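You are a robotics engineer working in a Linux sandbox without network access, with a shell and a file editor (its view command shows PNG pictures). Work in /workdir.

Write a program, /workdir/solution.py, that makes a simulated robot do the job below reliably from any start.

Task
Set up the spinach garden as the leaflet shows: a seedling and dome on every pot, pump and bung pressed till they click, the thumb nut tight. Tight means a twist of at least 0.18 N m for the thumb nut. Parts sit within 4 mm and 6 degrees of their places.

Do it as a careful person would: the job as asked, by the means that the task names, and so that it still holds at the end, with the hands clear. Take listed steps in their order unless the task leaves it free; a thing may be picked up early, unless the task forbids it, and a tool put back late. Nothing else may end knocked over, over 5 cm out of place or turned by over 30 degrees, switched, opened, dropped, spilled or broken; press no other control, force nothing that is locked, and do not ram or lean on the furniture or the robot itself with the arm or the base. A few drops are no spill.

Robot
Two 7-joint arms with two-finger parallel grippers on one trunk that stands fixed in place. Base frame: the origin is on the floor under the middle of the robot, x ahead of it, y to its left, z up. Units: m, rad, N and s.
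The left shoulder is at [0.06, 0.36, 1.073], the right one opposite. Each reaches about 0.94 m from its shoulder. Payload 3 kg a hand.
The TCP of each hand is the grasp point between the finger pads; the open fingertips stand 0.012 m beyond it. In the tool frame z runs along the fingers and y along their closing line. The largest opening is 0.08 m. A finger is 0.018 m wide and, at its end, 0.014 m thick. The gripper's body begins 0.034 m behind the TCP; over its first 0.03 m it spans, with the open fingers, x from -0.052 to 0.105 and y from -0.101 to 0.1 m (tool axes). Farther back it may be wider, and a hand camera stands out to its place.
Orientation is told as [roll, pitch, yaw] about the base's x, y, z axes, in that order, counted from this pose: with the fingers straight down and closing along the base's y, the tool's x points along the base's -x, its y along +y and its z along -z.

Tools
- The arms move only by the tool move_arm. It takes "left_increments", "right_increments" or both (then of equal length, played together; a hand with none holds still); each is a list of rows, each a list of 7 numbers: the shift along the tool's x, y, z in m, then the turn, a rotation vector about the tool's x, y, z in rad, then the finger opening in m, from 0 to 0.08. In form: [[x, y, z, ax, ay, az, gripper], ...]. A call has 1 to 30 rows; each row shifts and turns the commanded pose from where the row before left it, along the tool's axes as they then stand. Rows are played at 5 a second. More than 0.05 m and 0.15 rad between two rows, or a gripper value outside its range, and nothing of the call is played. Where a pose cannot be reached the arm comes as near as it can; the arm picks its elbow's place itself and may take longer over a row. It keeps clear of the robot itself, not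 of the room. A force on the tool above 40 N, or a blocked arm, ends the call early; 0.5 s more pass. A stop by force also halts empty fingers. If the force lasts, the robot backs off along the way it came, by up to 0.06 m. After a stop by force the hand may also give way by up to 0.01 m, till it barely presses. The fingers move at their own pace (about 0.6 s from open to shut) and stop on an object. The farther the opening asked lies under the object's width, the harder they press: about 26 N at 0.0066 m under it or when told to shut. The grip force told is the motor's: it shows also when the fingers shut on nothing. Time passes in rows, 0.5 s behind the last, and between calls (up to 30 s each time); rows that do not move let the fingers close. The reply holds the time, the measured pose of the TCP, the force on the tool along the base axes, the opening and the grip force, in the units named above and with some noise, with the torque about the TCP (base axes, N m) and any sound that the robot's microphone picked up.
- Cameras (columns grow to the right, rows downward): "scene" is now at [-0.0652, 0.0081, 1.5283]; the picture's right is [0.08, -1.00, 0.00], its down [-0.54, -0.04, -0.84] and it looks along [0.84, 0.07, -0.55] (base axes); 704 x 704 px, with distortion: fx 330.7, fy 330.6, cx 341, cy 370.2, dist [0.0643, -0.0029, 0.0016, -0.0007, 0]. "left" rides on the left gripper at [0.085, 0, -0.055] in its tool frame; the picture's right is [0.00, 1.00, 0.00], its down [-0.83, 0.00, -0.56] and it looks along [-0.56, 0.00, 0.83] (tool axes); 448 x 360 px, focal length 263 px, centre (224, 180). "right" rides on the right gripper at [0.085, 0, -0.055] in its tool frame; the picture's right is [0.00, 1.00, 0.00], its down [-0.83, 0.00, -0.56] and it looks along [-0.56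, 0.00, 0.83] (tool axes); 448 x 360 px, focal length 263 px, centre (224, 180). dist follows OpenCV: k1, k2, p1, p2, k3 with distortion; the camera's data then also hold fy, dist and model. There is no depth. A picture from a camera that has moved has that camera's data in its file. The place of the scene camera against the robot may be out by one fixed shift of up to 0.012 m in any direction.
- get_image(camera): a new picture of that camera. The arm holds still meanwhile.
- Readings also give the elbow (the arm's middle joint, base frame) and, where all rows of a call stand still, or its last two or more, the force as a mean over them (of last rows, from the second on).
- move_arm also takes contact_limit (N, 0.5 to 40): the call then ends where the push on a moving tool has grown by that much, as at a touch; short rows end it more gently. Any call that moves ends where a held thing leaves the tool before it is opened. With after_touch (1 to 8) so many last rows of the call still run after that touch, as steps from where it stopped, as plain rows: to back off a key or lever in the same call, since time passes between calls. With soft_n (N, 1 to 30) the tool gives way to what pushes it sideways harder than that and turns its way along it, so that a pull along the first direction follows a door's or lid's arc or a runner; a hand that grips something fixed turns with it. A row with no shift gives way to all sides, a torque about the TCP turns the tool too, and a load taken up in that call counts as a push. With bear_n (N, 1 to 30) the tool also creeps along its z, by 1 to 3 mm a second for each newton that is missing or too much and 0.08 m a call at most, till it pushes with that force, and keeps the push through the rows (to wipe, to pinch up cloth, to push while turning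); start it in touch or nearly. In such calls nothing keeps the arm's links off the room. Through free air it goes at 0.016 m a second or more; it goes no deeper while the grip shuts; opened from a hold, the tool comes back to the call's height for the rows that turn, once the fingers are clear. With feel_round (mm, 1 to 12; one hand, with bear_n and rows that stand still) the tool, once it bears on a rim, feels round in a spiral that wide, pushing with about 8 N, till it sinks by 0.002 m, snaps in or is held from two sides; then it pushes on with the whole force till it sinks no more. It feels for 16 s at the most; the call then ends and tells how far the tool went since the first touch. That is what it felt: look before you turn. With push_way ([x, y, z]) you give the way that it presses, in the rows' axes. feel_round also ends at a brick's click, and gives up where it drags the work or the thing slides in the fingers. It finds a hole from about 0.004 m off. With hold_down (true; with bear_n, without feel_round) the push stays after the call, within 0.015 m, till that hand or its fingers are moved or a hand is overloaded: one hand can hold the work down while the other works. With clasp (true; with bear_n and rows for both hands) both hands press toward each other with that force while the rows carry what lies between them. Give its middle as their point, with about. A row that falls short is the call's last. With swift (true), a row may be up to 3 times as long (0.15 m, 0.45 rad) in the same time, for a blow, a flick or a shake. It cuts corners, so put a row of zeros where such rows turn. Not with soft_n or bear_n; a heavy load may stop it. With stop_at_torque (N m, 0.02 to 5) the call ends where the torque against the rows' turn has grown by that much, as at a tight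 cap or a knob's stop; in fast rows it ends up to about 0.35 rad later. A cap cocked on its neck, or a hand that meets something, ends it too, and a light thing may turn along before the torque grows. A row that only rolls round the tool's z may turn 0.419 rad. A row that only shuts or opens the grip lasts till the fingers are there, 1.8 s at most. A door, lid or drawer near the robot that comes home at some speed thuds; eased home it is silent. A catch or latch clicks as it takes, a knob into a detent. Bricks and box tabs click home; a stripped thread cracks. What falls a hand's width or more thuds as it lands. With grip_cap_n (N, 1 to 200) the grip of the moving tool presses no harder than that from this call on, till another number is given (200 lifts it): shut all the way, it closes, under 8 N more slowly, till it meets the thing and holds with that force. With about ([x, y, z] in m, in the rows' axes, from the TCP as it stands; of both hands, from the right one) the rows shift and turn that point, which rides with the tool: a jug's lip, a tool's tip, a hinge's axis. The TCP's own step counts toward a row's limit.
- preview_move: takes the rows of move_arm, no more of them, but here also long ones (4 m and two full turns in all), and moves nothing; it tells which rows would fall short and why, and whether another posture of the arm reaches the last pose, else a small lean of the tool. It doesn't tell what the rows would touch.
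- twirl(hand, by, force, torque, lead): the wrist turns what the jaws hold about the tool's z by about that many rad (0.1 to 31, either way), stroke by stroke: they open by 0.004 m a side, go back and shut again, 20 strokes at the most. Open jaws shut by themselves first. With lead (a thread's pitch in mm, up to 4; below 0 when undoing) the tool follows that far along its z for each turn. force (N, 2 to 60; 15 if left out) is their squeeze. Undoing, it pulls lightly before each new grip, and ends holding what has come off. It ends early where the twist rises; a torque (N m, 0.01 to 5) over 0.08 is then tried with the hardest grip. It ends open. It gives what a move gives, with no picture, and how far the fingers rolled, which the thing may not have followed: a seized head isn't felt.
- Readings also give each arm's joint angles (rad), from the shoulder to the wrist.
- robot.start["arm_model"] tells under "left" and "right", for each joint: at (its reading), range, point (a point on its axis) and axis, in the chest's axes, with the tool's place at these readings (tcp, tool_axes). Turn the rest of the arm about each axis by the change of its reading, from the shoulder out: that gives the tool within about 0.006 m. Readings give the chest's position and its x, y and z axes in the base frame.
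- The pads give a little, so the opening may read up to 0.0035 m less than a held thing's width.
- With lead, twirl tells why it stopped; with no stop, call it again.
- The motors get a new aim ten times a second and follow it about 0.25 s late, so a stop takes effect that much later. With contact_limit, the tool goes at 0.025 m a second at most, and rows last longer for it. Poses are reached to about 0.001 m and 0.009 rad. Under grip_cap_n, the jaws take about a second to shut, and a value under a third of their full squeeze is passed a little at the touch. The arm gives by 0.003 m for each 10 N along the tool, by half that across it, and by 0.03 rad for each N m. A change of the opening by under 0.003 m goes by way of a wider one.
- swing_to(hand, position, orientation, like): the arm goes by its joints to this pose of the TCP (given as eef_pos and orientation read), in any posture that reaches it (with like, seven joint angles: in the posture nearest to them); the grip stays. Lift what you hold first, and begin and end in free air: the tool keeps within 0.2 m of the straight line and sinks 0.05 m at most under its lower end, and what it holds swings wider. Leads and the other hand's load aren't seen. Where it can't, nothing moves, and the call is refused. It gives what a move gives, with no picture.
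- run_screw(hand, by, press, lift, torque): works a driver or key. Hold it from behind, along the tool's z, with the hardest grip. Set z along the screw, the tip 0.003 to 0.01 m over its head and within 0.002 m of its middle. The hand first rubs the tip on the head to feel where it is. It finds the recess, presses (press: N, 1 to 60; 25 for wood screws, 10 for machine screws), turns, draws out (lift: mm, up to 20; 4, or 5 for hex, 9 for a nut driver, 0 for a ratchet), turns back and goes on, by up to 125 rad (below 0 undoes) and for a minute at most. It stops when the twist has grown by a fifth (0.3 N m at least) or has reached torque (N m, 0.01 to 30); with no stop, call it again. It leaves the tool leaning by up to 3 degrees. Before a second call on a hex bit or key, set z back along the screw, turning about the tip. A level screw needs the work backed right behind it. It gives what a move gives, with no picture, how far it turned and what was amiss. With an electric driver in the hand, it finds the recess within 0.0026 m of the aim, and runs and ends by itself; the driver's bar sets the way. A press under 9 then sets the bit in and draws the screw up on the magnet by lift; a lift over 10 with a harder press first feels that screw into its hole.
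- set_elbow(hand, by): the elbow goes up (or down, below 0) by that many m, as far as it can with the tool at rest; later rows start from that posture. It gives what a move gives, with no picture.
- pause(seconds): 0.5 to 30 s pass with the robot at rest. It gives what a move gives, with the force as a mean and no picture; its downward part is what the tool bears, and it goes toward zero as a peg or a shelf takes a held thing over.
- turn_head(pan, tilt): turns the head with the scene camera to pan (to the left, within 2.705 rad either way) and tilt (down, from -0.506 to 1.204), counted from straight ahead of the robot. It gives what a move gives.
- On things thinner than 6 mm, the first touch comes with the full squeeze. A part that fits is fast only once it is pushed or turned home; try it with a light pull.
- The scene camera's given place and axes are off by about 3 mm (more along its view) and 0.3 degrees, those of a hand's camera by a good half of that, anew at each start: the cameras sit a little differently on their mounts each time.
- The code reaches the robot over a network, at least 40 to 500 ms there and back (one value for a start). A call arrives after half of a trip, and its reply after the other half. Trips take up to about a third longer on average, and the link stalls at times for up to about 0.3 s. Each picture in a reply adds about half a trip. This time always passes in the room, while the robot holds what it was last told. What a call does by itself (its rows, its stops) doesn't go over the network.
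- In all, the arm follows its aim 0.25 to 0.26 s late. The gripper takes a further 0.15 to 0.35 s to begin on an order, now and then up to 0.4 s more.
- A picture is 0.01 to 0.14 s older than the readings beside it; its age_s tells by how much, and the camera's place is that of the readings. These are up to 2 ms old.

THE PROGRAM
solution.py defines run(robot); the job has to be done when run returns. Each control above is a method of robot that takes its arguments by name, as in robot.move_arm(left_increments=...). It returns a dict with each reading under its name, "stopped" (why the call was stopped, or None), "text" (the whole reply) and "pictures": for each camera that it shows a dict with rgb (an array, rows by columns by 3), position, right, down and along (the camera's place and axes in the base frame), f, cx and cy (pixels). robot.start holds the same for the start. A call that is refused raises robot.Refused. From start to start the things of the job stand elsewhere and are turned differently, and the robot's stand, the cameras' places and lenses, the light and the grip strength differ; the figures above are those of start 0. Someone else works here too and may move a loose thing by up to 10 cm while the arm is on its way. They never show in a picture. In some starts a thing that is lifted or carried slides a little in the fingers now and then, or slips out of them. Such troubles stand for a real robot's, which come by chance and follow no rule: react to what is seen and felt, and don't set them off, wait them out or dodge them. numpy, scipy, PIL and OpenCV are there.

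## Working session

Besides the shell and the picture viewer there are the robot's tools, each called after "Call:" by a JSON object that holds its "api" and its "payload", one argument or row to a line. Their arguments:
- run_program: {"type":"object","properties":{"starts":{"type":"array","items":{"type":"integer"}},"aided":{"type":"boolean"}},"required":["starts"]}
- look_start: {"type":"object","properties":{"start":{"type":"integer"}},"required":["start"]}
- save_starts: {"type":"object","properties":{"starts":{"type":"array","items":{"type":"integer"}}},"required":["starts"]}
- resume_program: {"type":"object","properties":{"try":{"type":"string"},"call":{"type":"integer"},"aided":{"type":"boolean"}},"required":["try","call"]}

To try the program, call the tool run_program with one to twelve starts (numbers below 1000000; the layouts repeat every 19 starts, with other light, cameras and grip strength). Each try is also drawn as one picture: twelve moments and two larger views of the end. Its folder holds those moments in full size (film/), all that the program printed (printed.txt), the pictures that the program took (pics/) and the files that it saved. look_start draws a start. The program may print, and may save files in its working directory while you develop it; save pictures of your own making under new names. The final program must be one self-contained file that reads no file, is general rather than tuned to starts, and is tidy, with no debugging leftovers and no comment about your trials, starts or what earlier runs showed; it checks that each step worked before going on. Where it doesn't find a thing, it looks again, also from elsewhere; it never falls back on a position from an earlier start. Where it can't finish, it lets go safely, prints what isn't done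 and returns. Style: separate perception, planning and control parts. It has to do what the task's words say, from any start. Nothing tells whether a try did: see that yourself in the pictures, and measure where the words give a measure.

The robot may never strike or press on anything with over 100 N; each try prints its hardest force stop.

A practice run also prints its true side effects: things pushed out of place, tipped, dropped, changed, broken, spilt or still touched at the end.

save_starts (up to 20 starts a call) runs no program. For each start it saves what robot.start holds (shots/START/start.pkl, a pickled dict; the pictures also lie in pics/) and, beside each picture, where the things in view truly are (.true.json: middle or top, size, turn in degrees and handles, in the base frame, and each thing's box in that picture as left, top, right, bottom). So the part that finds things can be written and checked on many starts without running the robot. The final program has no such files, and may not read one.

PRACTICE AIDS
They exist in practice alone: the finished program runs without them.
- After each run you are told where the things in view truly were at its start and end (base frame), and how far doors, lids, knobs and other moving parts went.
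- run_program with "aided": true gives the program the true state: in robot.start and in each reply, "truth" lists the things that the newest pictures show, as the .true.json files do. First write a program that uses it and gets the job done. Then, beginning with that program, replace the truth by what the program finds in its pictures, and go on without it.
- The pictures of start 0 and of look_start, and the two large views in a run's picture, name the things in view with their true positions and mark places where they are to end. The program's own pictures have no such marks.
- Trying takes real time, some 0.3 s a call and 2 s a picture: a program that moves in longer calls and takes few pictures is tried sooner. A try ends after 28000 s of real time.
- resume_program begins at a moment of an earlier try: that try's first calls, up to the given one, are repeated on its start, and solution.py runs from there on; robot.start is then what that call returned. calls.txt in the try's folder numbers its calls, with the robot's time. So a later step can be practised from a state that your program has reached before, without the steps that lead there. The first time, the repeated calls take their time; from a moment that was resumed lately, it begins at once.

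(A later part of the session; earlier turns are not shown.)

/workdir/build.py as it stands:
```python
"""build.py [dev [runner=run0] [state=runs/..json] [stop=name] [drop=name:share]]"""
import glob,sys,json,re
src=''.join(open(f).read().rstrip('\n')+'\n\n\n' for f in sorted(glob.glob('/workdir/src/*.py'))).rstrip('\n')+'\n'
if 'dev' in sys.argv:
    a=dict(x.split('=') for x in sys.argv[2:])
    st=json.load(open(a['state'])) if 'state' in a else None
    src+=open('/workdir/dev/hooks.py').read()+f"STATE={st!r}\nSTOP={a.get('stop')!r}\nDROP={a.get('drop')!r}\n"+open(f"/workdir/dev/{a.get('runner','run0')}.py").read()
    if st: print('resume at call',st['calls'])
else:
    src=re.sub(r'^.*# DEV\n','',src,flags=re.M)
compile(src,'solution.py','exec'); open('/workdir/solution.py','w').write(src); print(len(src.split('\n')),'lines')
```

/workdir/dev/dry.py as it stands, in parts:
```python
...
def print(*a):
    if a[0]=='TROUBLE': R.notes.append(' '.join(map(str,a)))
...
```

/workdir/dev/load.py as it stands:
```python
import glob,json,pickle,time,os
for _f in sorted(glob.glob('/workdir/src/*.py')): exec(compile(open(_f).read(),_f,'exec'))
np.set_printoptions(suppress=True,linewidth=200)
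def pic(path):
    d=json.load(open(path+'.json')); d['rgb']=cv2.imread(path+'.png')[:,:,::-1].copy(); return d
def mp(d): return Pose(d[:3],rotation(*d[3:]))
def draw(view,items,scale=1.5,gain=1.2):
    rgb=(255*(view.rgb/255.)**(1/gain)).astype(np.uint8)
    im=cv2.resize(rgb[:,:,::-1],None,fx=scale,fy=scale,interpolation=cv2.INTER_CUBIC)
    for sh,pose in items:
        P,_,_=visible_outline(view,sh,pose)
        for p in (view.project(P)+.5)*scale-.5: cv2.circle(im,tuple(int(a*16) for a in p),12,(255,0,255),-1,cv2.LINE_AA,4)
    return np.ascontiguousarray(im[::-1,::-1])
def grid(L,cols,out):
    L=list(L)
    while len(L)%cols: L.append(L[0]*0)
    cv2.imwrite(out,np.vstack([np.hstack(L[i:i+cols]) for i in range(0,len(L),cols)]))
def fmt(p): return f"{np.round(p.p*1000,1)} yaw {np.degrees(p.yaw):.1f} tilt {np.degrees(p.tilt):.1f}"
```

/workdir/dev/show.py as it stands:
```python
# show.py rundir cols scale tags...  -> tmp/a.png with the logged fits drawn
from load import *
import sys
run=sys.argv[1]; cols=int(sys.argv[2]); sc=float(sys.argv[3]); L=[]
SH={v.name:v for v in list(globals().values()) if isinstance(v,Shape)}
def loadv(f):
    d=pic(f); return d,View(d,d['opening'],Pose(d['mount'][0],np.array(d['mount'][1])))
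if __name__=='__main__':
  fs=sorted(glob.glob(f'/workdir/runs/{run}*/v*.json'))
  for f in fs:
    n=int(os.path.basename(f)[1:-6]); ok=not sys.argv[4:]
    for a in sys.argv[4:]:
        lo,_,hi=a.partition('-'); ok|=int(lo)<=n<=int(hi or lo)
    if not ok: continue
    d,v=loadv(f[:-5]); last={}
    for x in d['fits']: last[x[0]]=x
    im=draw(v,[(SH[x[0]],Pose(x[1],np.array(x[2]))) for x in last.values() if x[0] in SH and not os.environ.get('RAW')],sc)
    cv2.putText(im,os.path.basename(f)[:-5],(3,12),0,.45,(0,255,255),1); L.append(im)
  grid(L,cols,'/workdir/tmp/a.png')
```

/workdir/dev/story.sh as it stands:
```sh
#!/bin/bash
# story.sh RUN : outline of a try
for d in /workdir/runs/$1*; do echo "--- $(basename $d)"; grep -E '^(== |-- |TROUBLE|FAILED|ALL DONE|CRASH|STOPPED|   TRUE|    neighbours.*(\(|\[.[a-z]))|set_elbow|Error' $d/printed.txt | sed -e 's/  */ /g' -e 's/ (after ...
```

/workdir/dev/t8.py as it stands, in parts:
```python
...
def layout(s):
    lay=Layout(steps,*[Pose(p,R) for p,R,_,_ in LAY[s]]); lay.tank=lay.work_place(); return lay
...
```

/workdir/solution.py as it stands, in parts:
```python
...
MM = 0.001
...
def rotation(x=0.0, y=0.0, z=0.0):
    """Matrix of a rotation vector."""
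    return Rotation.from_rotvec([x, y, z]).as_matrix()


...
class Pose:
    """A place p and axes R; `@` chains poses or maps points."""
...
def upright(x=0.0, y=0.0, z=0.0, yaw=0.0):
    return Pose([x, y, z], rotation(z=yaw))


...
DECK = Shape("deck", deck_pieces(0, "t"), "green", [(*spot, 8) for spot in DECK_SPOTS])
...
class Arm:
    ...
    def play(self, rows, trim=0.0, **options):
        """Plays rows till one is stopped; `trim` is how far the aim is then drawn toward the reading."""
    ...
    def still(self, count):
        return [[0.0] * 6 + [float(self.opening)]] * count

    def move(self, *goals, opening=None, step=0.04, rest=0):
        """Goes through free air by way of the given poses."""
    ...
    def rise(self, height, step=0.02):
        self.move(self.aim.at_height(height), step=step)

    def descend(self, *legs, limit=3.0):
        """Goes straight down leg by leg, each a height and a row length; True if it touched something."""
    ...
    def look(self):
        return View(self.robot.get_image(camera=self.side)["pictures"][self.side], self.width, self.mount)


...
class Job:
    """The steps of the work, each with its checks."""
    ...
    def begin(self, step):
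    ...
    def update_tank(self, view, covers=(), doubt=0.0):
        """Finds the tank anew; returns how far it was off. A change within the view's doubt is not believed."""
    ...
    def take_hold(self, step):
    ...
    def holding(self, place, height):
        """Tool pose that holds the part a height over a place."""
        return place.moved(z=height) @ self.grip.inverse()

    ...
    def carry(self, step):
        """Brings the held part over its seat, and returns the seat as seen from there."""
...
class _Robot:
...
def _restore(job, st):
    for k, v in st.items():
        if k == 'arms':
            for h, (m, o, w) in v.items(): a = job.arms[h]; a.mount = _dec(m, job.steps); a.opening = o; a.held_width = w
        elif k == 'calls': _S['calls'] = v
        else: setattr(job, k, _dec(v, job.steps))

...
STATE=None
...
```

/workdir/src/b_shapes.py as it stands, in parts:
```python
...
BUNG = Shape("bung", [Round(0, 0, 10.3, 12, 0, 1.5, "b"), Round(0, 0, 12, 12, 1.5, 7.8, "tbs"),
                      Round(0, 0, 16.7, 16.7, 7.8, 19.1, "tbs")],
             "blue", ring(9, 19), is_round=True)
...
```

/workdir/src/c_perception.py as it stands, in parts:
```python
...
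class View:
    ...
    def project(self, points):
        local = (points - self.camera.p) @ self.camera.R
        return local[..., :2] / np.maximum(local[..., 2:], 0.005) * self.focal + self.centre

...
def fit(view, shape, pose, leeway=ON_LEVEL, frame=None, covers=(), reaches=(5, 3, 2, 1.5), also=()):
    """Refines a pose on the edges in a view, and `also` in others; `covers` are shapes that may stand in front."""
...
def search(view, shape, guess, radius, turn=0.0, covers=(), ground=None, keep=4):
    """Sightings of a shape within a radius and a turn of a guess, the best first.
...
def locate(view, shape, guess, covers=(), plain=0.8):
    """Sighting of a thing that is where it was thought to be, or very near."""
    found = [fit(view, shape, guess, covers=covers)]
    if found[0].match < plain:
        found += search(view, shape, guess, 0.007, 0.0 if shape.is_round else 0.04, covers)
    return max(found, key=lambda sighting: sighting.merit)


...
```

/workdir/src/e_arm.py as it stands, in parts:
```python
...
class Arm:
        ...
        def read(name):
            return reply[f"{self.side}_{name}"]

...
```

```bash
cd /workdir; dev/story.sh 039 150 | grep -v 'TRUE level' | awk '/did not touch|out of reach/{c++; if(c>3) next} {print}' | cut -c1-140
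```

```text
--- 039_start1
== pump #11
-- hover #11 [ 0.11 -0. 0. ] z 44 w 9.8 part [ 825.2 -369.9 748. ] y6.5 t0.0 [False, 0, 0]
TROUBLE pump DROPPED at 0.65
-- hover #23 [ 0.12 -0. 0. ] z 44 w 9.8 part [ 824.8 -369.9 748. ] y6.7 t0.0 [False, 0, 0]
-- hunt #27
-- move_tank #29 [581.8 -1.9 740. ] y0.0 t0.0
-- hover #40 [-1. 0.3 0. ] z 15 w 39.7 part [764.8 -98.8 754.6] y122.5 t90.0 [False, 0, 0]
-- set_down #48
-- move_tank #48 [831.8 -1.8 740. ] y0.0 t0.0
-- hover #63 [-1.57 0.8 0. ] z 25 w 39.8 part [631.8 19.8 754.6] y-90.1 t90.0 [False, 0, 0]
-- set_down #73
 #77 t204.2 r set_elbow {'by': 0.1} p[659.9, -13.9, 815.4] o[0.0, -0.553, 1.459] F[-0.5, -0.2, -1.3] M[0.0, -0.02, 0.01] w39.7/34.6 ey-0.27 
-- hover #81 [1.57 0. 0. ] z 44 w 9.8 part [631.8 -1.9 740. ] y89.9 t0.0 [False, 0, 0]
-- move_tank #89 [641.8 -1.9 740. ] y0.0 t0.0
== deck #108
-- hover #108 [-1.68 0. 0. ] z 22 w 11.4 part [673.5 374.3 756. ] y-6.3 t0.0 [False, 0, 0]
TROUBLE deck DROPPED at 0.19
-- hover #117 [-1.68 -0. 0. ] z 22 w 11.4 part [673.6 373.9 756. ] y-6.3 t0.0 [False, 0, 0]
TROUBLE deck it does not go in
-- set_down #184
== level stick #208
-- hover #208 [ 0.11 -0.15 0. ] z 64 w 18.4 part [ 802.2 -167.2 748. ] y6.5 t0.0 [False, 0, 0]
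TROUBLE level stick DROPPED at 0.97
-- hover #217 [ 0.11 -0.15 0. ] z 64 w 18.4 part [ 803.1 -168.2 748. ] y6.5 t0.0 [False, 0, 0]
-- hunt #219
-- move_tank #223 [581.8 -1.9 740. ] y0.0 t0.0
-- hover #235 [1.58 0. 0. ] z 25 w 8.4 part [792.3 -80.8 743.9] y90.8 t84.8 [False, 0, 0]
-- set_down #242
-- move_tank #242 [831.8 -1.8 740. ] y0.0 t0.0
-- hover #258 [1.96 0.8 0. ] z 65 w 18.9 part [643.8 -30.9 744.7] y112.2 t84.8 [False, 0, 0]
-- move_tank #266 [641.8 -1.9 740. ] y0.0 t0.0
 #282 t626.6 r set_elbow {'by': 0.1} p[600.7, 73.1, 908.8] o[-0.002, -0.679, 0.007] F[0.4, -1.3, 0.0] M[0.01, -0.01, 0.0] w17.9/35.5 ey-0.18
== bung #291
-- hover #291 [ 0.11 -0. 0. ] z 22 w 33.4 part [ 809.8 -234.7 748. ] y6.5 t0.0 [False, 0, 0]
TROUBLE bung DROPPED at 0.48
-- hover #301 [ 0.11 -0. 0. ] z 22 w 33.4 part [ 810.9 -236.9 748. ] y6.5 t0.0 [False, 0, 0]
-- hunt #303
-- hover #305 [ 2.86 -0. 0. ] z 22 w 33.4 part [804.2 -79.6 740. ] y6.5 t0.0 [False, 0, 0]
TROUBLE bung it does not go in
-- set_down #387
TROUBLE bung it did not touch down
-- set_down #390
TROUBLE bung it did not touch down
-- set_down #393
TROUBLE bung it did not touch down
-- set_down #396
-- set_down #399
-- set_down #402
-- set_down #405
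-- set_down #408
FAILED its its place")
-- set_down #414
--- 039_start3
== pump #11
-- hover #11 [ 0. -0. 0.] z 44 w 9.8 part [ 824.4 -376.6 748. ] y0.1 t0.0 [False, 0, 0]
TROUBLE pump DROPPED at 0.19
-- hover #23 [ 0.01 -0. 0. ] z 44 w 9.8 part [ 823.3 -376.9 748. ] y0.4 t0.0 [False, 0, 0]
-- hunt #27
 neighbours [('thumb nut', [5.0, -8.0])] lost []
-- hover #29 [0.58 0. 0. ] z 22 w 44.0 part [ 818. -303.7 762.6] y123.4 t90.0 [False, 2, 19]
TROUBLE pump the fingers did not close on it
-- hover #35 [0.59 0. 0. ] z 22 w 44.0 part [ 817.6 -303.7 762.6] y124.0 t90.0 [False, 4, 20]
TROUBLE pump the fingers met something beside it
-- hover #40 [-0.98 -0.25 0. ] z 15 w 39.7 part [ 814.8 -298.1 762.6] y124.0 t90.0 [False, 50, 83]
TROUBLE pump the fingers met something beside it
-- hover #45 [2.17 0. 0. ] z 15 w 39.7 part [ 815. -298.5 762.6] y124.4 t90.0 [False, 45, 115]
-- set_down #53
-- move_tank #53 [841. 16.7 740. ] y1.4 t0.0
-- hover #68 [ 1.96 0.8 -0. ] z 25 w 39.7 part [649.4 -8.1 754.6] y112.5 t90.0 [False, 0, 0]
-- set_down #76
 #80 t214.6 r set_elbow {'by': 0.1} p[641.5, 11.8, 792.9] o[0.0, -0.602, 1.572] F[-0.2, 0.6, -0.4] M[-0.04, -0.01, -0.01] w39.8/26.3 ey-0.29
-- hover #83 [1.57 0. 0. ] z 44 w 9.8 part [641.1 12. 740. ] y90.2 t0.0 [False, 0, 0]
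-- move_tank #91 [651.1 12.2 740. ] y1.4 t0.0
== deck #110
-- hover #110 [-1.48 -0. 0. ] z 22 w 11.4 part [699.2 349.4 756. ] y5.4 t0.0 [False, 0, 0]
TROUBLE deck DROPPED at 0.75
-- hover #119 [-1.48 -0. 0. ] z 22 w 11.4 part [697.9 349.9 756. ] y5.3 t0.0 [False, 0, 0]
 TRUE planting deck [0.811, 0.104, 0.791] -63.0 31
-- hunt #121
 TRUE planting deck [0.811, 0.104, 0.791] -63.0 31
FAILED ~~~~~~~~~~~~^^^^^^
 TRUE planting deck [0.811, 0.104, 0.791] -63.0 31
--- 039_start4
== pump #15
-- hover #15 [ 0. -0. -0.] z 44 w 9.8 part [ 811.6 -423.2 748. ] y0.0 t0.0 [False, 0, 0]
TROUBLE pump DROPPED at 0.89
-- hover #26 [ 0. -0. -0.] z 44 w 9.8 part [ 812. -423.4 748. ] y0.2 t0.0 [False, 0, 0]
-- hunt #29
-- hover #35 [-0.14 0. 0. ] z 15 w 29.7 part [589.7 -84.7 766.5] y81.8 t90.0 [False, 0, 0]
FAILED [..., 1], cv2.INTER_LINEAR,
 TRUE water pump [0.611, -0.088, 0.768] 81.0 90
CRASH dges(pixels, normals, 2)
--- 039_start9
== pump #11
-- hover #11 [-0.05 0. 0. ] z 44 w 9.8 part [ 810.1 -376.5 748. ] y-2.9 t0.0 [False, 0, 0]
TROUBLE pump DROPPED at 0.55
-- hover #24 [-0.05 0. 0. ] z 44 w 9.8 part [ 810.5 -375.7 748. ] y-2.7 t0.0 [False, 0, 0]
-- hunt #28
-- hover #32 [0.92 0. 0. ] z 22 w 47.6 part [ 821.5 -117. 763.4] y141.9 t108.1 [False, 0, 0]
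TROUBLE pump the fingers did not close on it
-- hover #38 [0.92 0. 0. ] z 22 w 47.6 part [ 821. -117. 763.4] y141.7 t108.1 [False, 0, 0]
-- hunt #40
-- hover #42 [2.49 0. 0. ] z 25 w 39.7 part [ 811.8 -110.5 754.6] y142.4 t90.0 [False, 0, 0]
-- hover #44 [-0.67 0. 0. ] z 25 w 39.7 part [ 811.3 -109.9 754.6] y141.9 t90.0 [False, 0, 0]
-- set_down #52
-- move_tank #52 [832. 10.3 740. ] y-3.2 t0.0
-- hover #67 [-1.57 0.8 0. ] z 25 w 39.8 part [632.3 43.2 754.6] y-90.1 t90.0 [False, 0, 0]
-- set_down #76
 #80 t236.3 r set_elbow {'by': 0.1} p[660.0, 8.4, 814.8] o[-0.002, -0.6, 1.571] F[-0.3, -0.1, -0.6] M[-0.06, -0.01, -0.01] w39.2/44.2 ey-0.2
-- hover #84 [ 1.57 -0. -0. ] z 44 w 9.8 part [632.3 21.4 740. ] y89.7 t0.0 [False, 0, 0]
-- move_tank #92 [642.3 20.9 740. ] y-3.2 t0.0
== deck #111
-- hover #111 [-1.74 0. 0. ] z 22 w 11.4 part [681.9 341.7 756. ] y-9.9 t0.0 [False, 0, 0]
TROUBLE deck DROPPED at 0.43
-- hover #120 [-1.74 0. 0. ] z 22 w 11.4 part [683.6 341.2 756. ] y-9.9 t0.0 [False, 0, 0]
 TRUE planting deck [0.667, 0.27, 0.768] -94.0 5
-- hunt #122
 TRUE planting deck [0.667, 0.27, 0.768] -94.0 5
-- hover #126 [-1.63 0.1 0.01] z 22 w 11.4 part [666.6 271.4 753.6] y-3.5 t5.5 [False, 0, 0]
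 TRUE planting deck [0.667, 0.27, 0.768] -94.0 5
 TRUE planting deck [0.666, 0.27, 0.768] -94.0 5
-- set_down #135
-- hover #139 [-1.74 0. 0. ] z 22 w 11.4 part [681.9 341.7 756. ] y-9.9 t0.0 [False, 0, 0]
== level stick #159
-- hover #159 [-0.05 -0.15 0. ] z 64 w 18.4 part [ 820.4 -172.8 748. ] y-2.9 t0.0 [False, 0, 0]
TROUBLE level stick DROPPED at 0.30
-- hover #168 [-0.05 -0.15 0. ] z 64 w 18.4 part [ 820.3 -171.9 748. ] y-2.9 t0.0 [False, 0, 0]
-- hunt #170
-- hover #172 [ 1.71 -0.25 0. ] z 25 w 8.4 part [ 822.2 -133.1 743.9] y98.0 t84.8 [False, 12, 58]
-- set_down #179
-- move_tank #179 [832. 10.3 740. ] y-3.2 t0.0
-- hover #195 [ 1.96 0.8 -0. ] z 65 w 18.9 part [644.3 -7.6 744.7] y112.4 t84.8 [False, 0, 0]
-- move_tank #203 [642.3 20.9 740. ] y-3.2 t0.0
 #218 t553.8 r set_elbow {'by': 0.1} p[668.9, 122.8, 890.9] o[-0.004, -0.497, 0.384] F[-0.2, -0.1, 0.1] M[0.0, 0.02, 0.0] w17.7/43.6 ey-0.16
 #220 t557.7 r set_elbow {'by': 0.1} p[606.3, 98.5, 908.6] o[-0.003, -0.679, -0.045] F[-0.4, 0.1, 1.1] M[0.01, 0.01, 0.0] w17.6/43.8 ey-0.15
== bung #229
-- hover #229 [-0.05 0. 0. ] z 22 w 33.4 part [ 816.9 -240.7 748. ] y-2.9 t0.0 [False, 0, 0]
TROUBLE bung DROPPED at 0.72
-- hover #238 [-0.05 0. 0. ] z 22 w 33.4 part [ 816.9 -240.2 748. ] y-2.9 t0.0 [False, 0, 0]
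-- hunt #240
-- move_tank #244 [582.4 24.2 740. ] y-3.2 t0.0
-- hover #256 [2.11 0. 0. ] z 22 w 33.4 part [757.1 -63. 740. ] y-2.9 t0.0 [False, 0, 0]
-- move_tank #263 [642.3 20.9 740. ] y-3.2 t0.0
== pot 1 #286
STOPPED as asked
```

```bash
cd /workdir/dev; L() { sed -n "/#$2 /,/#$3 /p" ../runs/$1/printed.txt | sed -e 's/  */ /g' -e 's/"stopped in row.*/TOUCH/' -e 's/ M\[.*\] w/ w/' -e 's/ ey.*\] / /' | grep -v 'look v' | cut -c1-130; }; L 039_start1 109 136; L 039_start1 304 318;  L 039_start1 384 389; L 039_start3 117 119; python3 show.py 039_start1 3 1.2 119 124 127 305 307 312
```

```text
 #109 t281.1 l 22 p[636.1, 377.4, 831.7] o[0.0, 0.003, -1.679] F[0.49, -0.14, -0.65] w80.0/0.0 
 fit deck: [673.6 373.9 756. ] y-6.3 t0.0 d[ 0.1 -0.4 0. ] m0.90 v0.78
 #111 t283.3 l 2 p[636.4, 377.5, 803.4] o[-0.002, 0.003, -1.679] F[-0.3, -0.5, -0.1] w25.6/0.0 
 #112 t285.5 l 7 {'contact_limit': 3.0} p[635.6, 377.2, 777.9] o[-0.002, 0.003, -1.679] F[-0.1, 0.5, -0.7] w25.6/0.0 
 #113 t287.0 l 1 {'grip_cap_n': 200} p[635.6, 377.2, 777.9] o[-0.002, 0.003, -1.679] F[0.05, -0.17, -0.2] w11.9/34.7 
 fit deck: [673.3 374.3 756.6] y-6.1 t0.0 d[0. 0.2 0.4] m0.94 v0.41
 #115 t288.7 l 2 p[636.2, 376.9, 793.0] o[-0.004, 0.003, -1.677] F[-0.2, 0.4, -1.4] w11.9/35.4 
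 #116 t291.2 l 5 p[626.6, 316.2, 791.2] o[0.005, 0.003, -1.573] F[-0.26, -0.39, 0.0] w25.7/0.0 
TROUBLE deck DROPPED at 0.19
 #117 t292.6 l 3 p[626.8, 316.4, 901.2] o[0.005, 0.002, -1.571] F[0.3, -0.3, -0.7] w25.7/0.1 
-- hover #117 [-1.68 -0. 0. ] z 22 w 11.4 part [673.6 373.9 756. ] y-6.3 t0.0 [False, 0, 0]
 #118 t295.8 l 7 p[635.2, 377.8, 832.0] o[0.0, 0.002, -1.686] F[0.39, -0.11, -0.11] w79.8/0.1 
 fit deck: [674. 373.2 756. ] y-6.1 t0.0 d[ 0.4 -0.6 0. ] m0.87 v0.75
 fallen1 deck: [674. 373.2 756. ] y-6.1 t0.0 d[ 0.4 -0.6 0. ] m0.87 v0.75
 #120 t298.1 l 2 p[635.3, 377.6, 804.0] o[-0.002, 0.002, -1.676] F[-0.2, 0.1, -0.9] w26.0/0.1 
 #121 t300.4 l 7 {'contact_limit': 3.0} p[637.2, 377.6, 778.0] o[-0.002, 0.002, -1.676] F[-0.1, -0.3, -0.8] w26.0/0.1 
 #122 t301.8 l 1 {'grip_cap_n': 200} p[637.1, 377.5, 778.0] o[-0.002, 0.002, -1.676] F[0.25, 0.03, 0.07] w11.6/35.0 
 fit deck: [675. 373.9 756.7] y-5.9 t0.0 d[0.1 0.4 0.3] m0.95 v0.41
 #124 t303.5 l 2 p[636.3, 375.8, 793.1] o[-0.004, 0.002, -1.677] F[1.0, -0.3, -1.9] w11.6/34.7 
 #125 t308.4 l 17 p[608.4, -0.7, 859.1] o[0.004, -0.002, -1.576] F[-0.06, 0.36, -1.33] w11.6/35.2 
 rest 0.86 102
 fit tank: [645.7 -1.1 740. ] y0.0 t0.0 d[ 0.1 0.2 -0. ] m0.97 v0.54
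 search r7 0.1s tank: [645.7 -1.1 740. ] y0.0 t0.0 d[ 0.1 0.2 -0. ] m0.97 v0.54
 #128 t310.5 l 1 p[608.2, 0.3, 851.5] o[0.004, -0.002, -1.574] F[0.5, -0.2, -1.4] w11.7/35.2 
 #129 t313.5 l 22 {'contact_limit': 3.0} p[606.7, -0.8, 838.2] o[0.002, -0.002, -1.576] F[0.9, 0.0, 0.3] w11.7/35.1 [TOUCH
gap deck 10.2
missed [-0.9 -0.2] [0. 0.]
 #130 t314.5 l 1 p[607.6, -1.4, 849.9] o[0.002, 0.0, -1.576] F[-0.6, -0.5, -1.4] w11.7/35.1 
 rest 0.82 102
 #132 t315.9 l 1 p[608.8, -0.5, 850.6] o[0.004, -0.002, -1.576] F[-0.4, -0.5, -2.5] w11.7/34.7 
 #133 t318.8 l 22 {'contact_limit': 3.0} p[607.7, -0.2, 837.8] o[0.002, 0.002, -1.576] F[0.8, 0.2, 0.1] w11.7/35.2 [TOUCH
gap deck 9.8
missed [0.1 0.5] [0.7 0.3]
 #134 t319.8 l 1 p[607.4, 0.2, 849.0] o[0.002, 0.0, -1.576] F[0.0, 0.0, -1.7] w11.7/35.4 
 rest 0.79 102
 #136 t321.3 l 1 p[608.6, -1.9, 849.8] o[0.004, -0.002, -1.576] F[0.9, -0.4, -1.9] w11.7/35.0 
 #304 t673.9 r 13 p[678.1, -167.9, 1003.1] o[-0.003, 0.004, 0.002] F[-0.29, -0.22, -0.39] w79.4/0.0 
 neighbours [] lost []
 search r180 0.3s bung: [804.2 -79.6 740. ] y6.5 t0.0 d[ 8.8 87.9 -20. ] m0.96 v1.00
 fallen1 bung: [804.2 -79.6 740. ] y6.5 t0.0 d[ 0. 0. -0.] m0.96 v1.00
 fallen1 bung: [809.6 -77.1 759.1] y0.0 t180.0 d[-1.6 -0.8 19.1] m0.79 v1.00
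 fallen1 bung: [804.2 -79.6 740. ] y6.5 t0.0 d[ 0.4 -6. -0. ] m0.96 v1.00
 fallen1 bung: [804.2 -79.6 740. ] y6.5 t0.0 d[ 6. 2.6 -0. ] m0.96 v1.00
-- hover #305 [ 2.86 -0. 0. ] z 22 w 33.4 part [804.2 -79.6 740. ] y6.5 t0.0 [False, 0, 0]
 #306 t682.9 r 30 p[803.4, -80.1, 816.7] o[-0.002, -0.002, 2.861] F[0.7, -0.8, -0.1] w48.0/0.1 
 #307 t684.4 r 3 p[803.4, -80.1, 817.1] o[-0.002, 0.0, 2.861] F[0.14, 0.23, 0.24] w48.0/0.0 
 fit bung: [803.7 -80.1 740. ] y6.5 t0.0 d[-0.5 -0.6 0. ] m0.36 v1.00
 search r7 0.1s bung: [810.4 -79.4 740. ] y6.5 t0.0 d[ 6.2 0.2 -0. ] m0.53 v1.00
 fallen2 bung: [804. -79.9 740. ] y6.5 t0.0 d[-0.2 -0.3 0. ] m0.68 v1.00
 #309 t686.3 r 2 p[803.4, -79.7, 779.0] o[-0.002, 0.0, 2.859] F[0.0, 0.2, 0.0] w48.0/0.0 
 #310 t688.3 r 5 {'contact_limit': 3.0} p[802.9, -79.5, 762.4] o[-0.002, 0.0, 2.859] F[0.4, 0.1, -0.1] w48.0/0.1 
 #311 t690.3 r 1 {'grip_cap_n': 200} p[803.0, -79.5, 762.5] o[-0.002, 0.0, 2.859] F[-0.03, 0.16, 0.07] w32.2/34.6 
 fit bung: [806.9 -81.4 740.8] y6.5 t2.8 d[ 2.7 -1.2 1. ] m0.37 v0.65
 #313 t692.0 r 2 p[802.5, -79.6, 776.8] o[-0.002, 0.0, 2.861] F[1.0, -0.3, -0.8] w32.2/35.3 
 #314 t699.2 r 30 p[605.4, -76.6, 858.3] o[-0.005, 0.002, -0.005] F[-0.3, 0.1, -0.7] w32.2/34.8 
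 #315 t700.4 r 2 p[605.4, -76.5, 858.2] o[-0.004, 0.002, -0.003] F[0.04, 0.11, -0.33] w32.2/35.2 
 rest 0.75 8
 fit tank with its deck: [642. -1.5 740. ] y-0.1 t0.0 d[-0.1 0.3 0. ] m0.83 v0.34
 search r7 0.3s tank with its deck: [642. -1.5 740. ] y-0.1 t0.0 d[-0.1 0.2 0. ] m0.83 v0.34
 #317 t702.3 r 1 p[603.8, -77.3, 848.0] o[-0.004, 0.002, -0.003] F[-0.8, -0.1, -1.4] w32.2/34.8 
 #318 t705.2 r 20 {'contact_limit': 3.0} p[605.2, -76.6, 835.9] o[-0.005, 0.002, -0.003] F[0.3, -0.4, -0.4] w32.2/35.5 [TOUCH
 #384 t827.7 r 10 {'contact_limit': 15} p[606.2, -77.8, 836.2] o[-0.002, -0.133, -0.005] F[-0.1, -0.6, 1.2] w31.9/34.6 [TOUCH
pressed bung -0.7
missed [ 2.5 -1.1] [ 1.8 -0.9]
 #385 t828.9 r 2 p[605.8, -79.2, 856.8] o[-0.002, -0.133, -0.005] F[0.4, 0.4, -0.3] w31.9/33.6 
 rest 0.33 49
 slid [-3.3 0. 1.7] 0.1 0.52 0.37
TROUBLE bung it does not go in
 #387 t830.7 r 2 p[604.7, -78.4, 877.4] o[-0.002, -0.133, -0.003] F[-0.2, -0.5, -0.4] w31.9/34.1 
-- set_down #387
 #388 t836.4 r 23 p[809.2, -234.5, 802.4] o[-0.002, -0.129, 0.78] F[0.07, -0.01, -0.48] w31.9/34.5 
 #389 t842.5 r 26 {'contact_limit': 2} p[810.2, -234.2, 772.4] o[-0.002, -0.129, 0.78] F[-0.1, 0.4, -0.4] w31.9/34.0 
 #117 t302.0 l 2 p[659.9, 346.2, 792.7] o[-0.001, -0.002, -1.479] F[-0.2, -0.7, -2.0] w11.7/26.5 
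 #118 t306.9 l 17 p[702.3, 101.3, 856.0] o[0.005, -0.003, -1.545] F[0.65, -0.29, 5.97] w26.5/1.0 
TROUBLE deck DROPPED at 0.75
 #119 t308.3 l 2 p[701.9, 102.7, 899.8] o[-0.003, -0.002, -1.547] F[0.7, 0.2, 0.4] w25.8/0.1 
```

View /workdir/tmp/a.png

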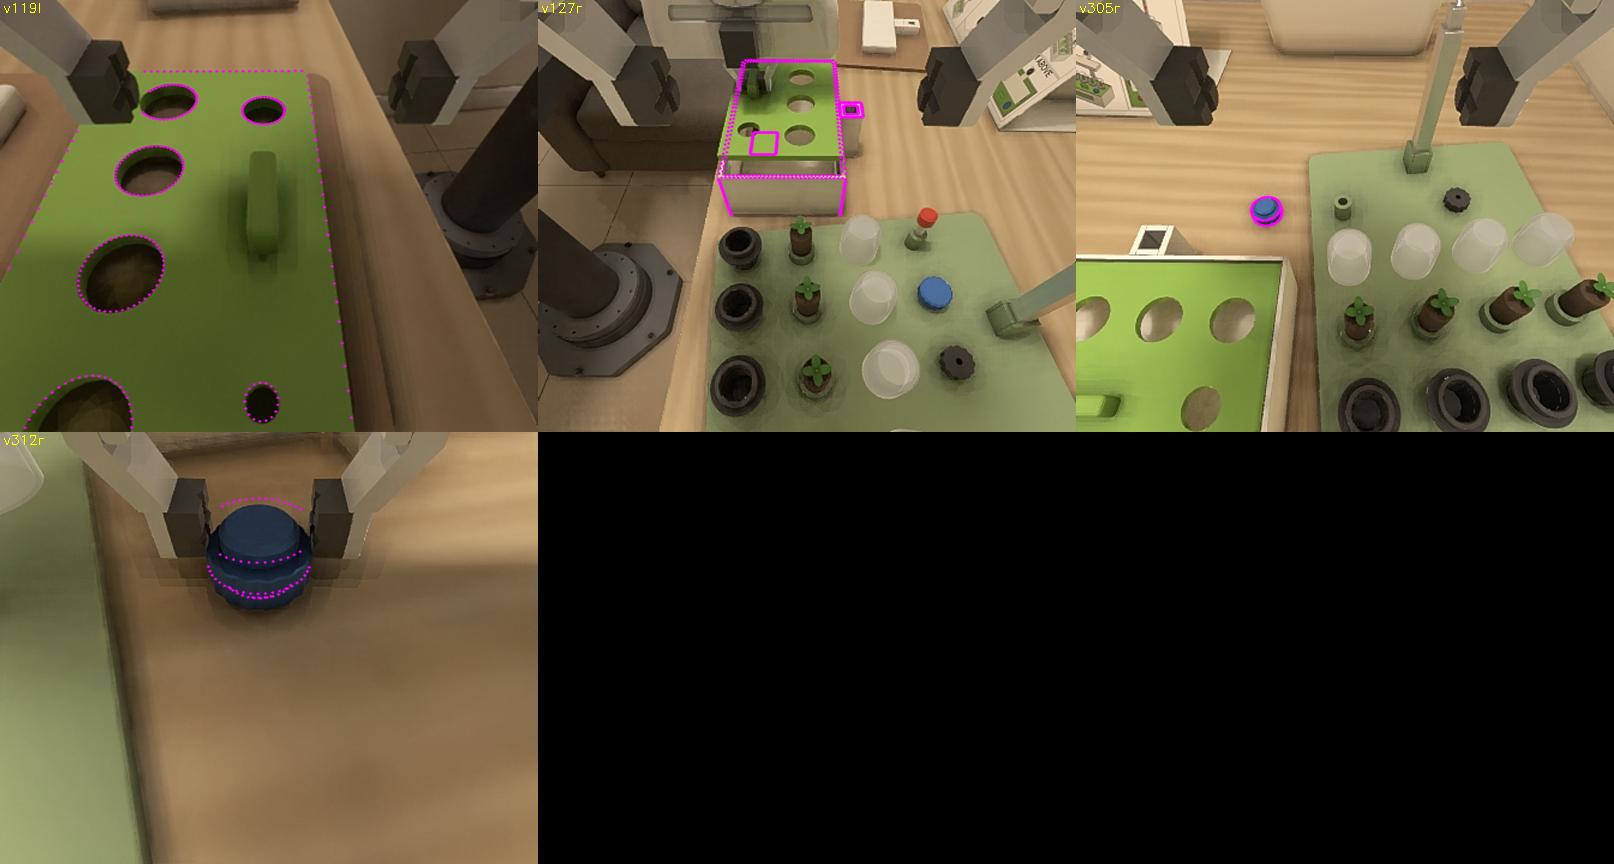

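```bash
cd /workdir; python3 - <<'E'
import glob,re
for f in sorted(glob.glob('runs/03[03689]*/printed.txt')+glob.glob('runs/027*/printed.txt')):
    L=open(f).read().split('\n'); out=[]
    for i,l in enumerate(L):
        if l.startswith('gap deck'):
            m=re.search(r'p\[(.*?)\] o\[(.*?)\] F\[(.*?)\] M\[(.*?)\]',L[i-1]); m0=re.search(r'F\[(.*?)\] M\[(.*?)\]',L[i-2])
            out.append((l.split()[-1],m.groups(),m0 and m0.groups(),L[i+1] if L[i+1].startswith('missed') else ''))
    if '039_start1' in f:
        for o in out: print('   ',o[0],'o',o[1][1],'F',o[1][2],'M',o[1][3],'| before',o[2][1],o[3])
    print(f.split('/')[1],len(out)-1,[o[3].split(']')[0][7:]+']' for o in out[:3] if o[3]])
E
```

```text
027_start100 1 ['[0.4 1.9]']
027_start101 0 []
027_start102 0 []
027_start103 0 []
030_start104 1 ['[-1.3 -0. ]']
030_start105 1 ['[ 0.  -1.3]']
033_start106 1 ['[-0.8 -0.9]']
033_start107 1 ['[-0.5  0.3]']
033_start108 0 []
033_start109 1 []
033_start110 1 ['[-0.3  1. ]']
033_start111 -1 []
033_start112 0 []
033_start113 0 []
036_start111 2 ['[-1.5  0.7]', '[-0.5 -0.9]']
036_start112 3 ['[-0.2 -0. ]', '[0.9 1. ]', '[ 1.7 -1.5]']
038_start1 0 []
038_start2 0 []
038_start3 -1 []
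038_start4 -1 []
    10.2 o 0.002, -0.002, -1.576 F 0.9, 0.0, 0.3 M -0.03, 0.12, 0.04 | before 0.02, 0.1, -0.02 missed [-0.9 -0.2] [0. 0.]
    9.8 o 0.002, 0.002, -1.576 F 0.8, 0.2, 0.1 M 0.07, 0.08, -0.05 | before -0.02, 0.04, -0.01 missed [0.1 0.5] [0.7 0.3]
    8.7 o 0.005, 0.005, -1.572 F -0.2, 0.2, -2.4 M -0.03, 0.04, 0.02 | before 0.01, 0.04, 0.0 missed [ 0.5 -1.3] [ 0.7 -1. ]
    9.2 o 0.004, 0.002, -1.572 F -1.9, 1.1, 1.1 M 0.25, -0.32, 0.07 | before -0.02, 0.05, -0.02 missed [2.6 0.5] [1.7 0. ]
    9.5 o 0.002, 0.002, -1.573 F -0.5, 0.2, -1.4 M -0.01, 0.02, 0.0 | before 0.03, 0.06, -0.01 missed [1.5 0. ] [1.3 0.3]
    10.1 o 0.0, 0.002, -1.573 F -0.5, 0.6, -1.0 M 0.0, 0.08, -0.01 | before 0.0, 0.05, 0.02 missed [-0.9  1.2] [-1.   1.7]
    10.3 o 0.0, 0.002, -1.573 F 0.2, 0.4, -1.1 M 0.0, 0.03, 0.02 | before 0.02, 0.03, 0.01 missed [1.  2.4] [0.7 1.7]
    10.1 o 0.002, 0.002, -1.573 F 0.4, -0.3, 0.1 M -0.11, 0.06, -0.01 | before -0.04, 0.06, -0.03 missed [-1.2 -2.1] [-1.3 -1.7]
    10.1 o 0.0, 0.002, -1.573 F 0.8, 0.4, -1.6 M 0.0, 0.12, -0.05 | before -0.02, 0.05, 0.02 missed [-2.9  0.2] [-2.3  0. ]
    9.9 o 0.002, 0.003, -1.573 F 0.6, 0.0, -0.9 M 0.03, 0.04, -0.03 | before -0.01, 0.08, 0.01 missed [0.3 1.5] [0.3 1. ]
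    9.9 o 0.002, 0.0, -1.573 F -0.1, -0.1, 0.8 M -0.15, 0.13, 0.03 | before -0.04, 0.07, -0.01 missed [ 2.1 -2.5] [ 2.  -1.7]
    10.0 o -0.002, 0.0, -1.573 F 0.2, -0.3, -0.4 M -0.15, 0.1, 0.02 | before 0.0, 0.05, 0.01 missed [-2.3 -1.2] [-2.3 -1. ]
    9.8 o 0.002, 0.0, -1.573 F -0.5, 0.9, -1.5 M -0.09, 0.0, 0.02 | before 0.01, 0.02, 0.0 missed [ 3.  -1.3] [ 2.3 -1. ]
    9.6 o 0.0, -0.003, -1.571 F -0.1, 0.1, -0.1 M -0.23, 0.13, -0.01 | before 0.0, 0.07, 0.02 missed [-0.  -3.3] [ 0.3 -3. ]
    9.3 o 0.005, -0.002, -1.567 F -0.8, -0.5, -1.1 M 0.04, -0.05, 0.02 | before 0.0, 0.06, 0.02 missed [1.2 0.1] [0. 0.]
    0.1 o 0.0, -0.002, -1.569 F 0.9, -0.1, -1.0 M -0.15, 0.06, -0.1 | before 0.02, 0.07, 0.02 
039_start1 15 ['[-0.9 -0.2]', '[0.1 0.5]', '[ 0.5 -1.3]']
039_start3 -1 []
039_start4 -1 []
039_start9 1 ['[ 0.7 -0.3]']
```

```bash
cd /workdir; cat > dev/run8.py <<'E'
def run(robot):
    robot=_Robot(robot); job=Job(robot); _restore(job,STATE); step=job.steps[1]; job.begin(step); arm=job.arms['left']; how=step.handling
    job.take_hold(step); arm.rise(arm.aim.p[2]+.015); out=[]
    for mode in ('feel','corner'):
      for dx,dy,yaw in ((2,0,0),(-2,1.5,.008),(0,-2.5,-.01),(2.5,2.5,0.012),(-2.5,-2.5,0)):
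        seat=job.carry(step); job.update_tank(job.arms['right'].look(),[(DECK,arm.pose@job.grip)]); t0=job.layout.tank
        seat=t0@step.seat@upright(dx*MM,dy*MM,0,yaw); floor=job.holding(seat,0).p[2]
        if mode=='feel':
            arm.move(job.holding(seat,.016),step=.02); arm.descend((floor+.005,MM)); g0=arm.pose.p[2]-floor
            arm.play(arm.still(2),bear_n=5,feel_round=4); arm.aim=arm.pose
            g1=arm.pose.p[2]-floor
        else:
            def at(x,z,k=1): return job.holding(seat@Pose((x,x,0),rotation(.02*k,-.04*k)),z)
            arm.move(at(.003,.022),step=.02); arm.descend((floor+.004,MM)); g0=arm.pose.p[2]-floor
            h=arm.pose.p[2]-at(0,0).p[2]+.0005
            arm.move(at(-.0025,h),at(-.0015,h-.002,.5),at(-.0015,h-.004,0),step=.002)
            arm.descend((floor-.005,MM),limit=5); g1=arm.pose.p[2]-floor
        arm.rise(floor+.03,step=.008); job.update_tank(job.arms['right'].look(),[(DECK,arm.pose@job.grip)])
        out.append(f"{mode} {dx} {dy} {yaw}: {g0*1000:.1f} {g1*1000:.1f} tank {np.round((job.layout.tank.p-t0.p)[:2]*1000,1)} {job.layout.tank.yaw-t0.yaw:.3f}")
    print('='*2100); print('\n'.join(out))
E
python3 build.py dev runner=run8 state=runs/039_start1/state_deck.json; python3 -c "import runpy;runpy.run_path('solution.py')"
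```

```text
resume at call 108
2015 lines
```

Call:
{"api": "resume_program", "payload": {
  "try": "039_start1",
  "call": 108,
  "aided": true
}}

```text
start 1: the program ran to its end; ended at 458 s after 102 calls; force stops 0; side effects: gd deck is still touched; picture: runs/040_start1/film.png
truly, at the start (base frame, m): garden tank middle [0.828, 0.06, 0.778], turned -83.0 degrees; planting deck middle [0.673, 0.374, 0.77], turned -96.0 degrees; net pot middle [0.6, -0.19, 0.77], turned -84.0 degrees; spinach seedling middle [0.667, -0.182, 0.781], turned -84.0 degrees; seedling dome middle [0.734, -0.175, 0.773], turned -84.0 degrees; net pot middle [0.608, -0.257, 0.77], turned -84.0 degrees; spinach seedling middle [0.674, -0.25, 0.781], turned -84.0 degrees; seedling dome middle [0.742, -0.242, 0.773], turned -84.0 degrees; net pot middle [0.615, -0.325, 0.77], turned -84.0 degrees; spinach seedling middle [0.682, -0.317, 0.781], turned -84.0 degrees; seedling dome middle [0.749, -0.31, 0.773], turned -84.0 degrees; net pot middle [0.623, -0.393, 0.77], turned -84.0 degrees; spinach seedling middle [0.69, -0.385, 0.781], turned -84.0 degrees; seedling dome middle [0.757, -0.377, 0.773], turned -84.0 degrees; level stick middle [0.802, -0.167, 0.781], turned -84.0 degrees; lamp post middle [0.88, -0.261, 0.85], turned -84.0 degrees
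truly, at the end (base frame, m): garden tank middle [0.656, -0.003, 0.778], turned -90.0 degrees; planting deck middle [0.64, -0.005, 0.851], turned -90.0 degrees; net pot middle [0.601, -0.19, 0.77], turned -84.0 degrees; spinach seedling middle [0.668, -0.183, 0.781], turned -84.0 degrees; seedling dome middle [0.736, -0.175, 0.773], turned -84.0 degrees; net pot middle [0.609, -0.257, 0.77], turned -84.0 degrees; spinach seedling middle [0.675, -0.25, 0.781], turned -84.0 degrees; seedling dome middle [0.743, -0.243, 0.773], turned -84.0 degrees; net pot middle [0.616, -0.325, 0.77], turned -84.0 degrees; spinach seedling middle [0.683, -0.318, 0.781], turned -84.0 degrees; seedling dome middle [0.75, -0.311, 0.773], turned -84.0 degrees; net pot middle [0.623, -0.393, 0.77], turned -84.0 degrees; spinach seedling middle [0.69, -0.386, 0.781], turned -84.0 degrees; seedling dome middle [0.757, -0.378, 0.773], turned -84.0 degrees; level stick middle [0.803, -0.168, 0.781], turned -84.0 degrees; lamp post middle [0.881, -0.262, 0.85], turned -84.0 degrees
============================================================================================================================================================================================================================================================================================================================================================================================================================================================================================================================================================================================================================================================================================================================================================================================================================================================================================================================================================================================================================================================================================================================================================================================================================================================================================================================================================================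===================================================================================================================================================================================================================================================================================================================================================================================================================================================================================================================================================================================================================================================================================================
feel 2 0 0: 9.1 2.1 tank [-0.  0.] -0.000
feel -2 1.5 0.008: 10.0 4.7 tank [-0.1  0. ] 0.001
feel 0 -2.5 -0.01: 9.8 4.8 tank [-0.4 -0.2] -0.004
feel 2.5 2.5 0.012: 10.7 1.9 tank [-0.3 -0. ] 0.003
feel -2.5 -2.5 0: 9.9 1.6 tank [-0.5  0.1] -0.002
corner 2 0 0: 8.9 2.3 tank [ 0.1 -0. ] -0.000
corner -2 1.5 0.008: 9.1 1.3 tank [-1.4  0.3] 0.006
corner 0 -2.5 -0.01: 8.6 1.8 tank [-0.2 -1. ] 0.002
corner 2.5 2.5 0.012: 9.0 5.7 tank [0.1 0.1] -0.001
corner -2.5 -2.5 0: 5.7 -0.1 tank [-2.5 -1.2] 0.012
```

```bash
cd /workdir; grep -h 'feel_round\|contact_limit.: 5' runs/040_start1/printed.txt | sed -e 's/  */ /g' | cut -c1-420
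```

```text
 #122 t305.3 l 2 {'bear_n': 5, 'feel_round': 4} p[610.5, -1.4, 830.5] o[0.074, 0.004, -1.578] F[-0.21, 0.23, 2.27] M[-0.32, 0.16, -0.13] w11.9/35.1 ey0.23 q[-0.2, 0.6, -0.9] ['the left tool went since the first touch: [0.0006, -0.0003, -0.0063]', 'stopped in row 2 (left hand): it sank and bears again, or is held from two sides; the commanded pose is now the measured one']
 #131 t319.8 l 2 {'bear_n': 5, 'feel_round': 4} p[607.5, -0.0, 833.1] o[0.001, 0.042, -1.564] F[0.15, 0.12, 2.86] M[-0.05, 0.01, -0.06] w11.9/34.4 ey0.23 q[-0.2, 0.8, -0.9] ['the left tool went since the first touch: [0.0017, 0.0, -0.005]', 'stopped in row 2 (left hand): it sank and bears again, or is held from two sides; the commanded pose is now the measured one']
 #140 t339.7 l 2 {'bear_n': 5, 'feel_round': 4} p[607.9, -3.1, 833.2] o[-0.004, -0.026, -1.574] F[0.25, 0.1, 3.12] M[0.29, 0.07, 0.01] w11.9/35.5 ey0.24 q[-0.1, 0.7, -0.9] ['the left tool went since the first touch: [-0.0006, 0.0008, -0.0049]', 'stopped in row 2 (left hand): it sank and bears again, or is held from two sides; the commanded pose is now the measured one']
 #149 t357.6 l 2 {'bear_n': 5, 'feel_round': 4} p[610.3, -2.4, 830.3] o[0.077, -0.005, -1.576] F[-0.04, -0.17, 2.85] M[-0.1, 0.05, -0.04] w11.9/35.0 ey0.24 q[-0.2, 0.6, -0.9] ['the left tool went since the first touch: [-0.0003, -0.003, -0.0085]', 'stopped in row 2 (left hand): it sank and bears again, or is held from two sides; the commanded pose is now the measured one']
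 #158 t376.3 l 2 {'bear_n': 5, 'feel_round': 4} p[606.6, -1.6, 830.0] o[0.019, -0.044, -1.586] F[0.03, 0.06, 2.65] M[0.03, 0.08, 0.03] w11.9/35.4 ey0.25 q[-0.1, 0.6, -0.9] ['the left tool went since the first touch: [0.0018, 0.0019, -0.008]', 'stopped in row 2 (left hand): it sank and bears again, or is held from two sides; the commanded pose is now the measured one']
 #168 t392.5 l 13 {'contact_limit': 5} p[607.9, -2.6, 830.7] o[0.0, -0.002, -1.578] F[-0.4, -0.3, -0.5] M[-0.11, 0.0, -0.03] w11.9/35.0 ey0.24 q[-0.2, 0.7, -0.9] ["stopped in row 9 (left hand): the force on the tool changed by as much as was asked; the commanded pose now lies on the row's line, as far along as the tool got"]
 #178 t408.7 l 13 {'contact_limit': 5} p[604.6, -1.2, 829.7] o[0.0, -0.007, -1.571] F[0.7, -0.2, -1.7] M[-0.03, 0.02, -0.03] w11.8/35.0 ey0.24 q[-0.2, 0.7, -0.9] ["stopped in row 10 (left hand): the force on the tool changed by as much as was asked; the commanded pose now lies on the row's line, as far along as the tool got"]
 #188 t424.8 l 12 {'contact_limit': 5} p[605.2, -3.8, 830.2] o[0.0, 0.002, -1.574] F[-0.5, 2.3, -0.7] M[-0.16, 0.1, 0.02] w11.9/34.6 ey0.24 q[-0.2, 0.7, -0.9] ["stopped in row 9 (left hand): the force on the tool changed by as much as was asked; the commanded pose now lies on the row's line, as far along as the tool got"]
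 #198 t440.9 l 13 {'contact_limit': 5} p[607.4, -1.9, 834.1] o[0.024, -0.003, -1.564] F[-1.2, -0.9, 1.9] M[-0.46, -0.39, -0.18] w11.9/34.5 ey0.24 q[-0.2, 0.7, -0.9] ["stopped in row 9 (left hand): the force on the tool changed by as much as was asked; the commanded pose now lies on the row's line, as far along as the tool got"]
 #208 t456.2 l 9 {'contact_limit': 5} p[602.8, -5.1, 828.3] o[-0.002, 0.007, -1.564] F[1.2, 3.5, -1.5] M[-0.07, 0.04, 0.03] w11.9/35.4 ey0.24 q[-0.2, 0.7, -0.9] ["stopped in row 6 (left hand): the force on the tool changed by as much as was asked; the commanded pose now lies on the row's line, as far along as the tool got"]
```

```bash
cd /workdir/dev; cat > t17.py <<'E'
import sys; sys.argv=['','x','1','1']
from show import *
R='/workdir/runs/039_start1/'
a,b=[loadv(R+n)[1] for n in ('v308r','v305r')]
p=upright(.8042,-.0796,.74); f=p@Pose(2*BUNG.middle,rotation(y=np.pi))
s=locate(a,BUNG,f); print(fmt(s.pose),s.match)
t=fit(a,BUNG,s.pose,also=[b]); print(fmt(t.pose),t.match)
def cut(v,items,c,k=5):
    im=draw(v,items,k,1.8); q=((v.size-1-v.project(c))*k).astype(int); return im[q[1]-240:q[1]+240,q[0]-240:q[0]+240]
c=s.pose@BUNG.middle; u=fit(b,BUNG,upright(.8096,-.0771,.74)@Pose(2*BUNG.middle,rotation(y=np.pi))); print(fmt(u.pose),u.match)
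grid([cut(a,[],c),cut(a,[(BUNG,s.pose)],c),cut(b,[(BUNG,p)],c,10),cut(b,[(BUNG,u.pose)],c,10)],4,'/workdir/tmp/a.png')
E
python3 t17.py
```

```text
[806.5 -77.5 759.1] yaw -90.0 tilt 180.0 0.8004112243652344
[806.6 -77.6 759.1] yaw -90.0 tilt 180.0 0.5849234461784363
[809.6 -77.1 759.1] yaw -90.0 tilt 180.0 0.800000011920929
```

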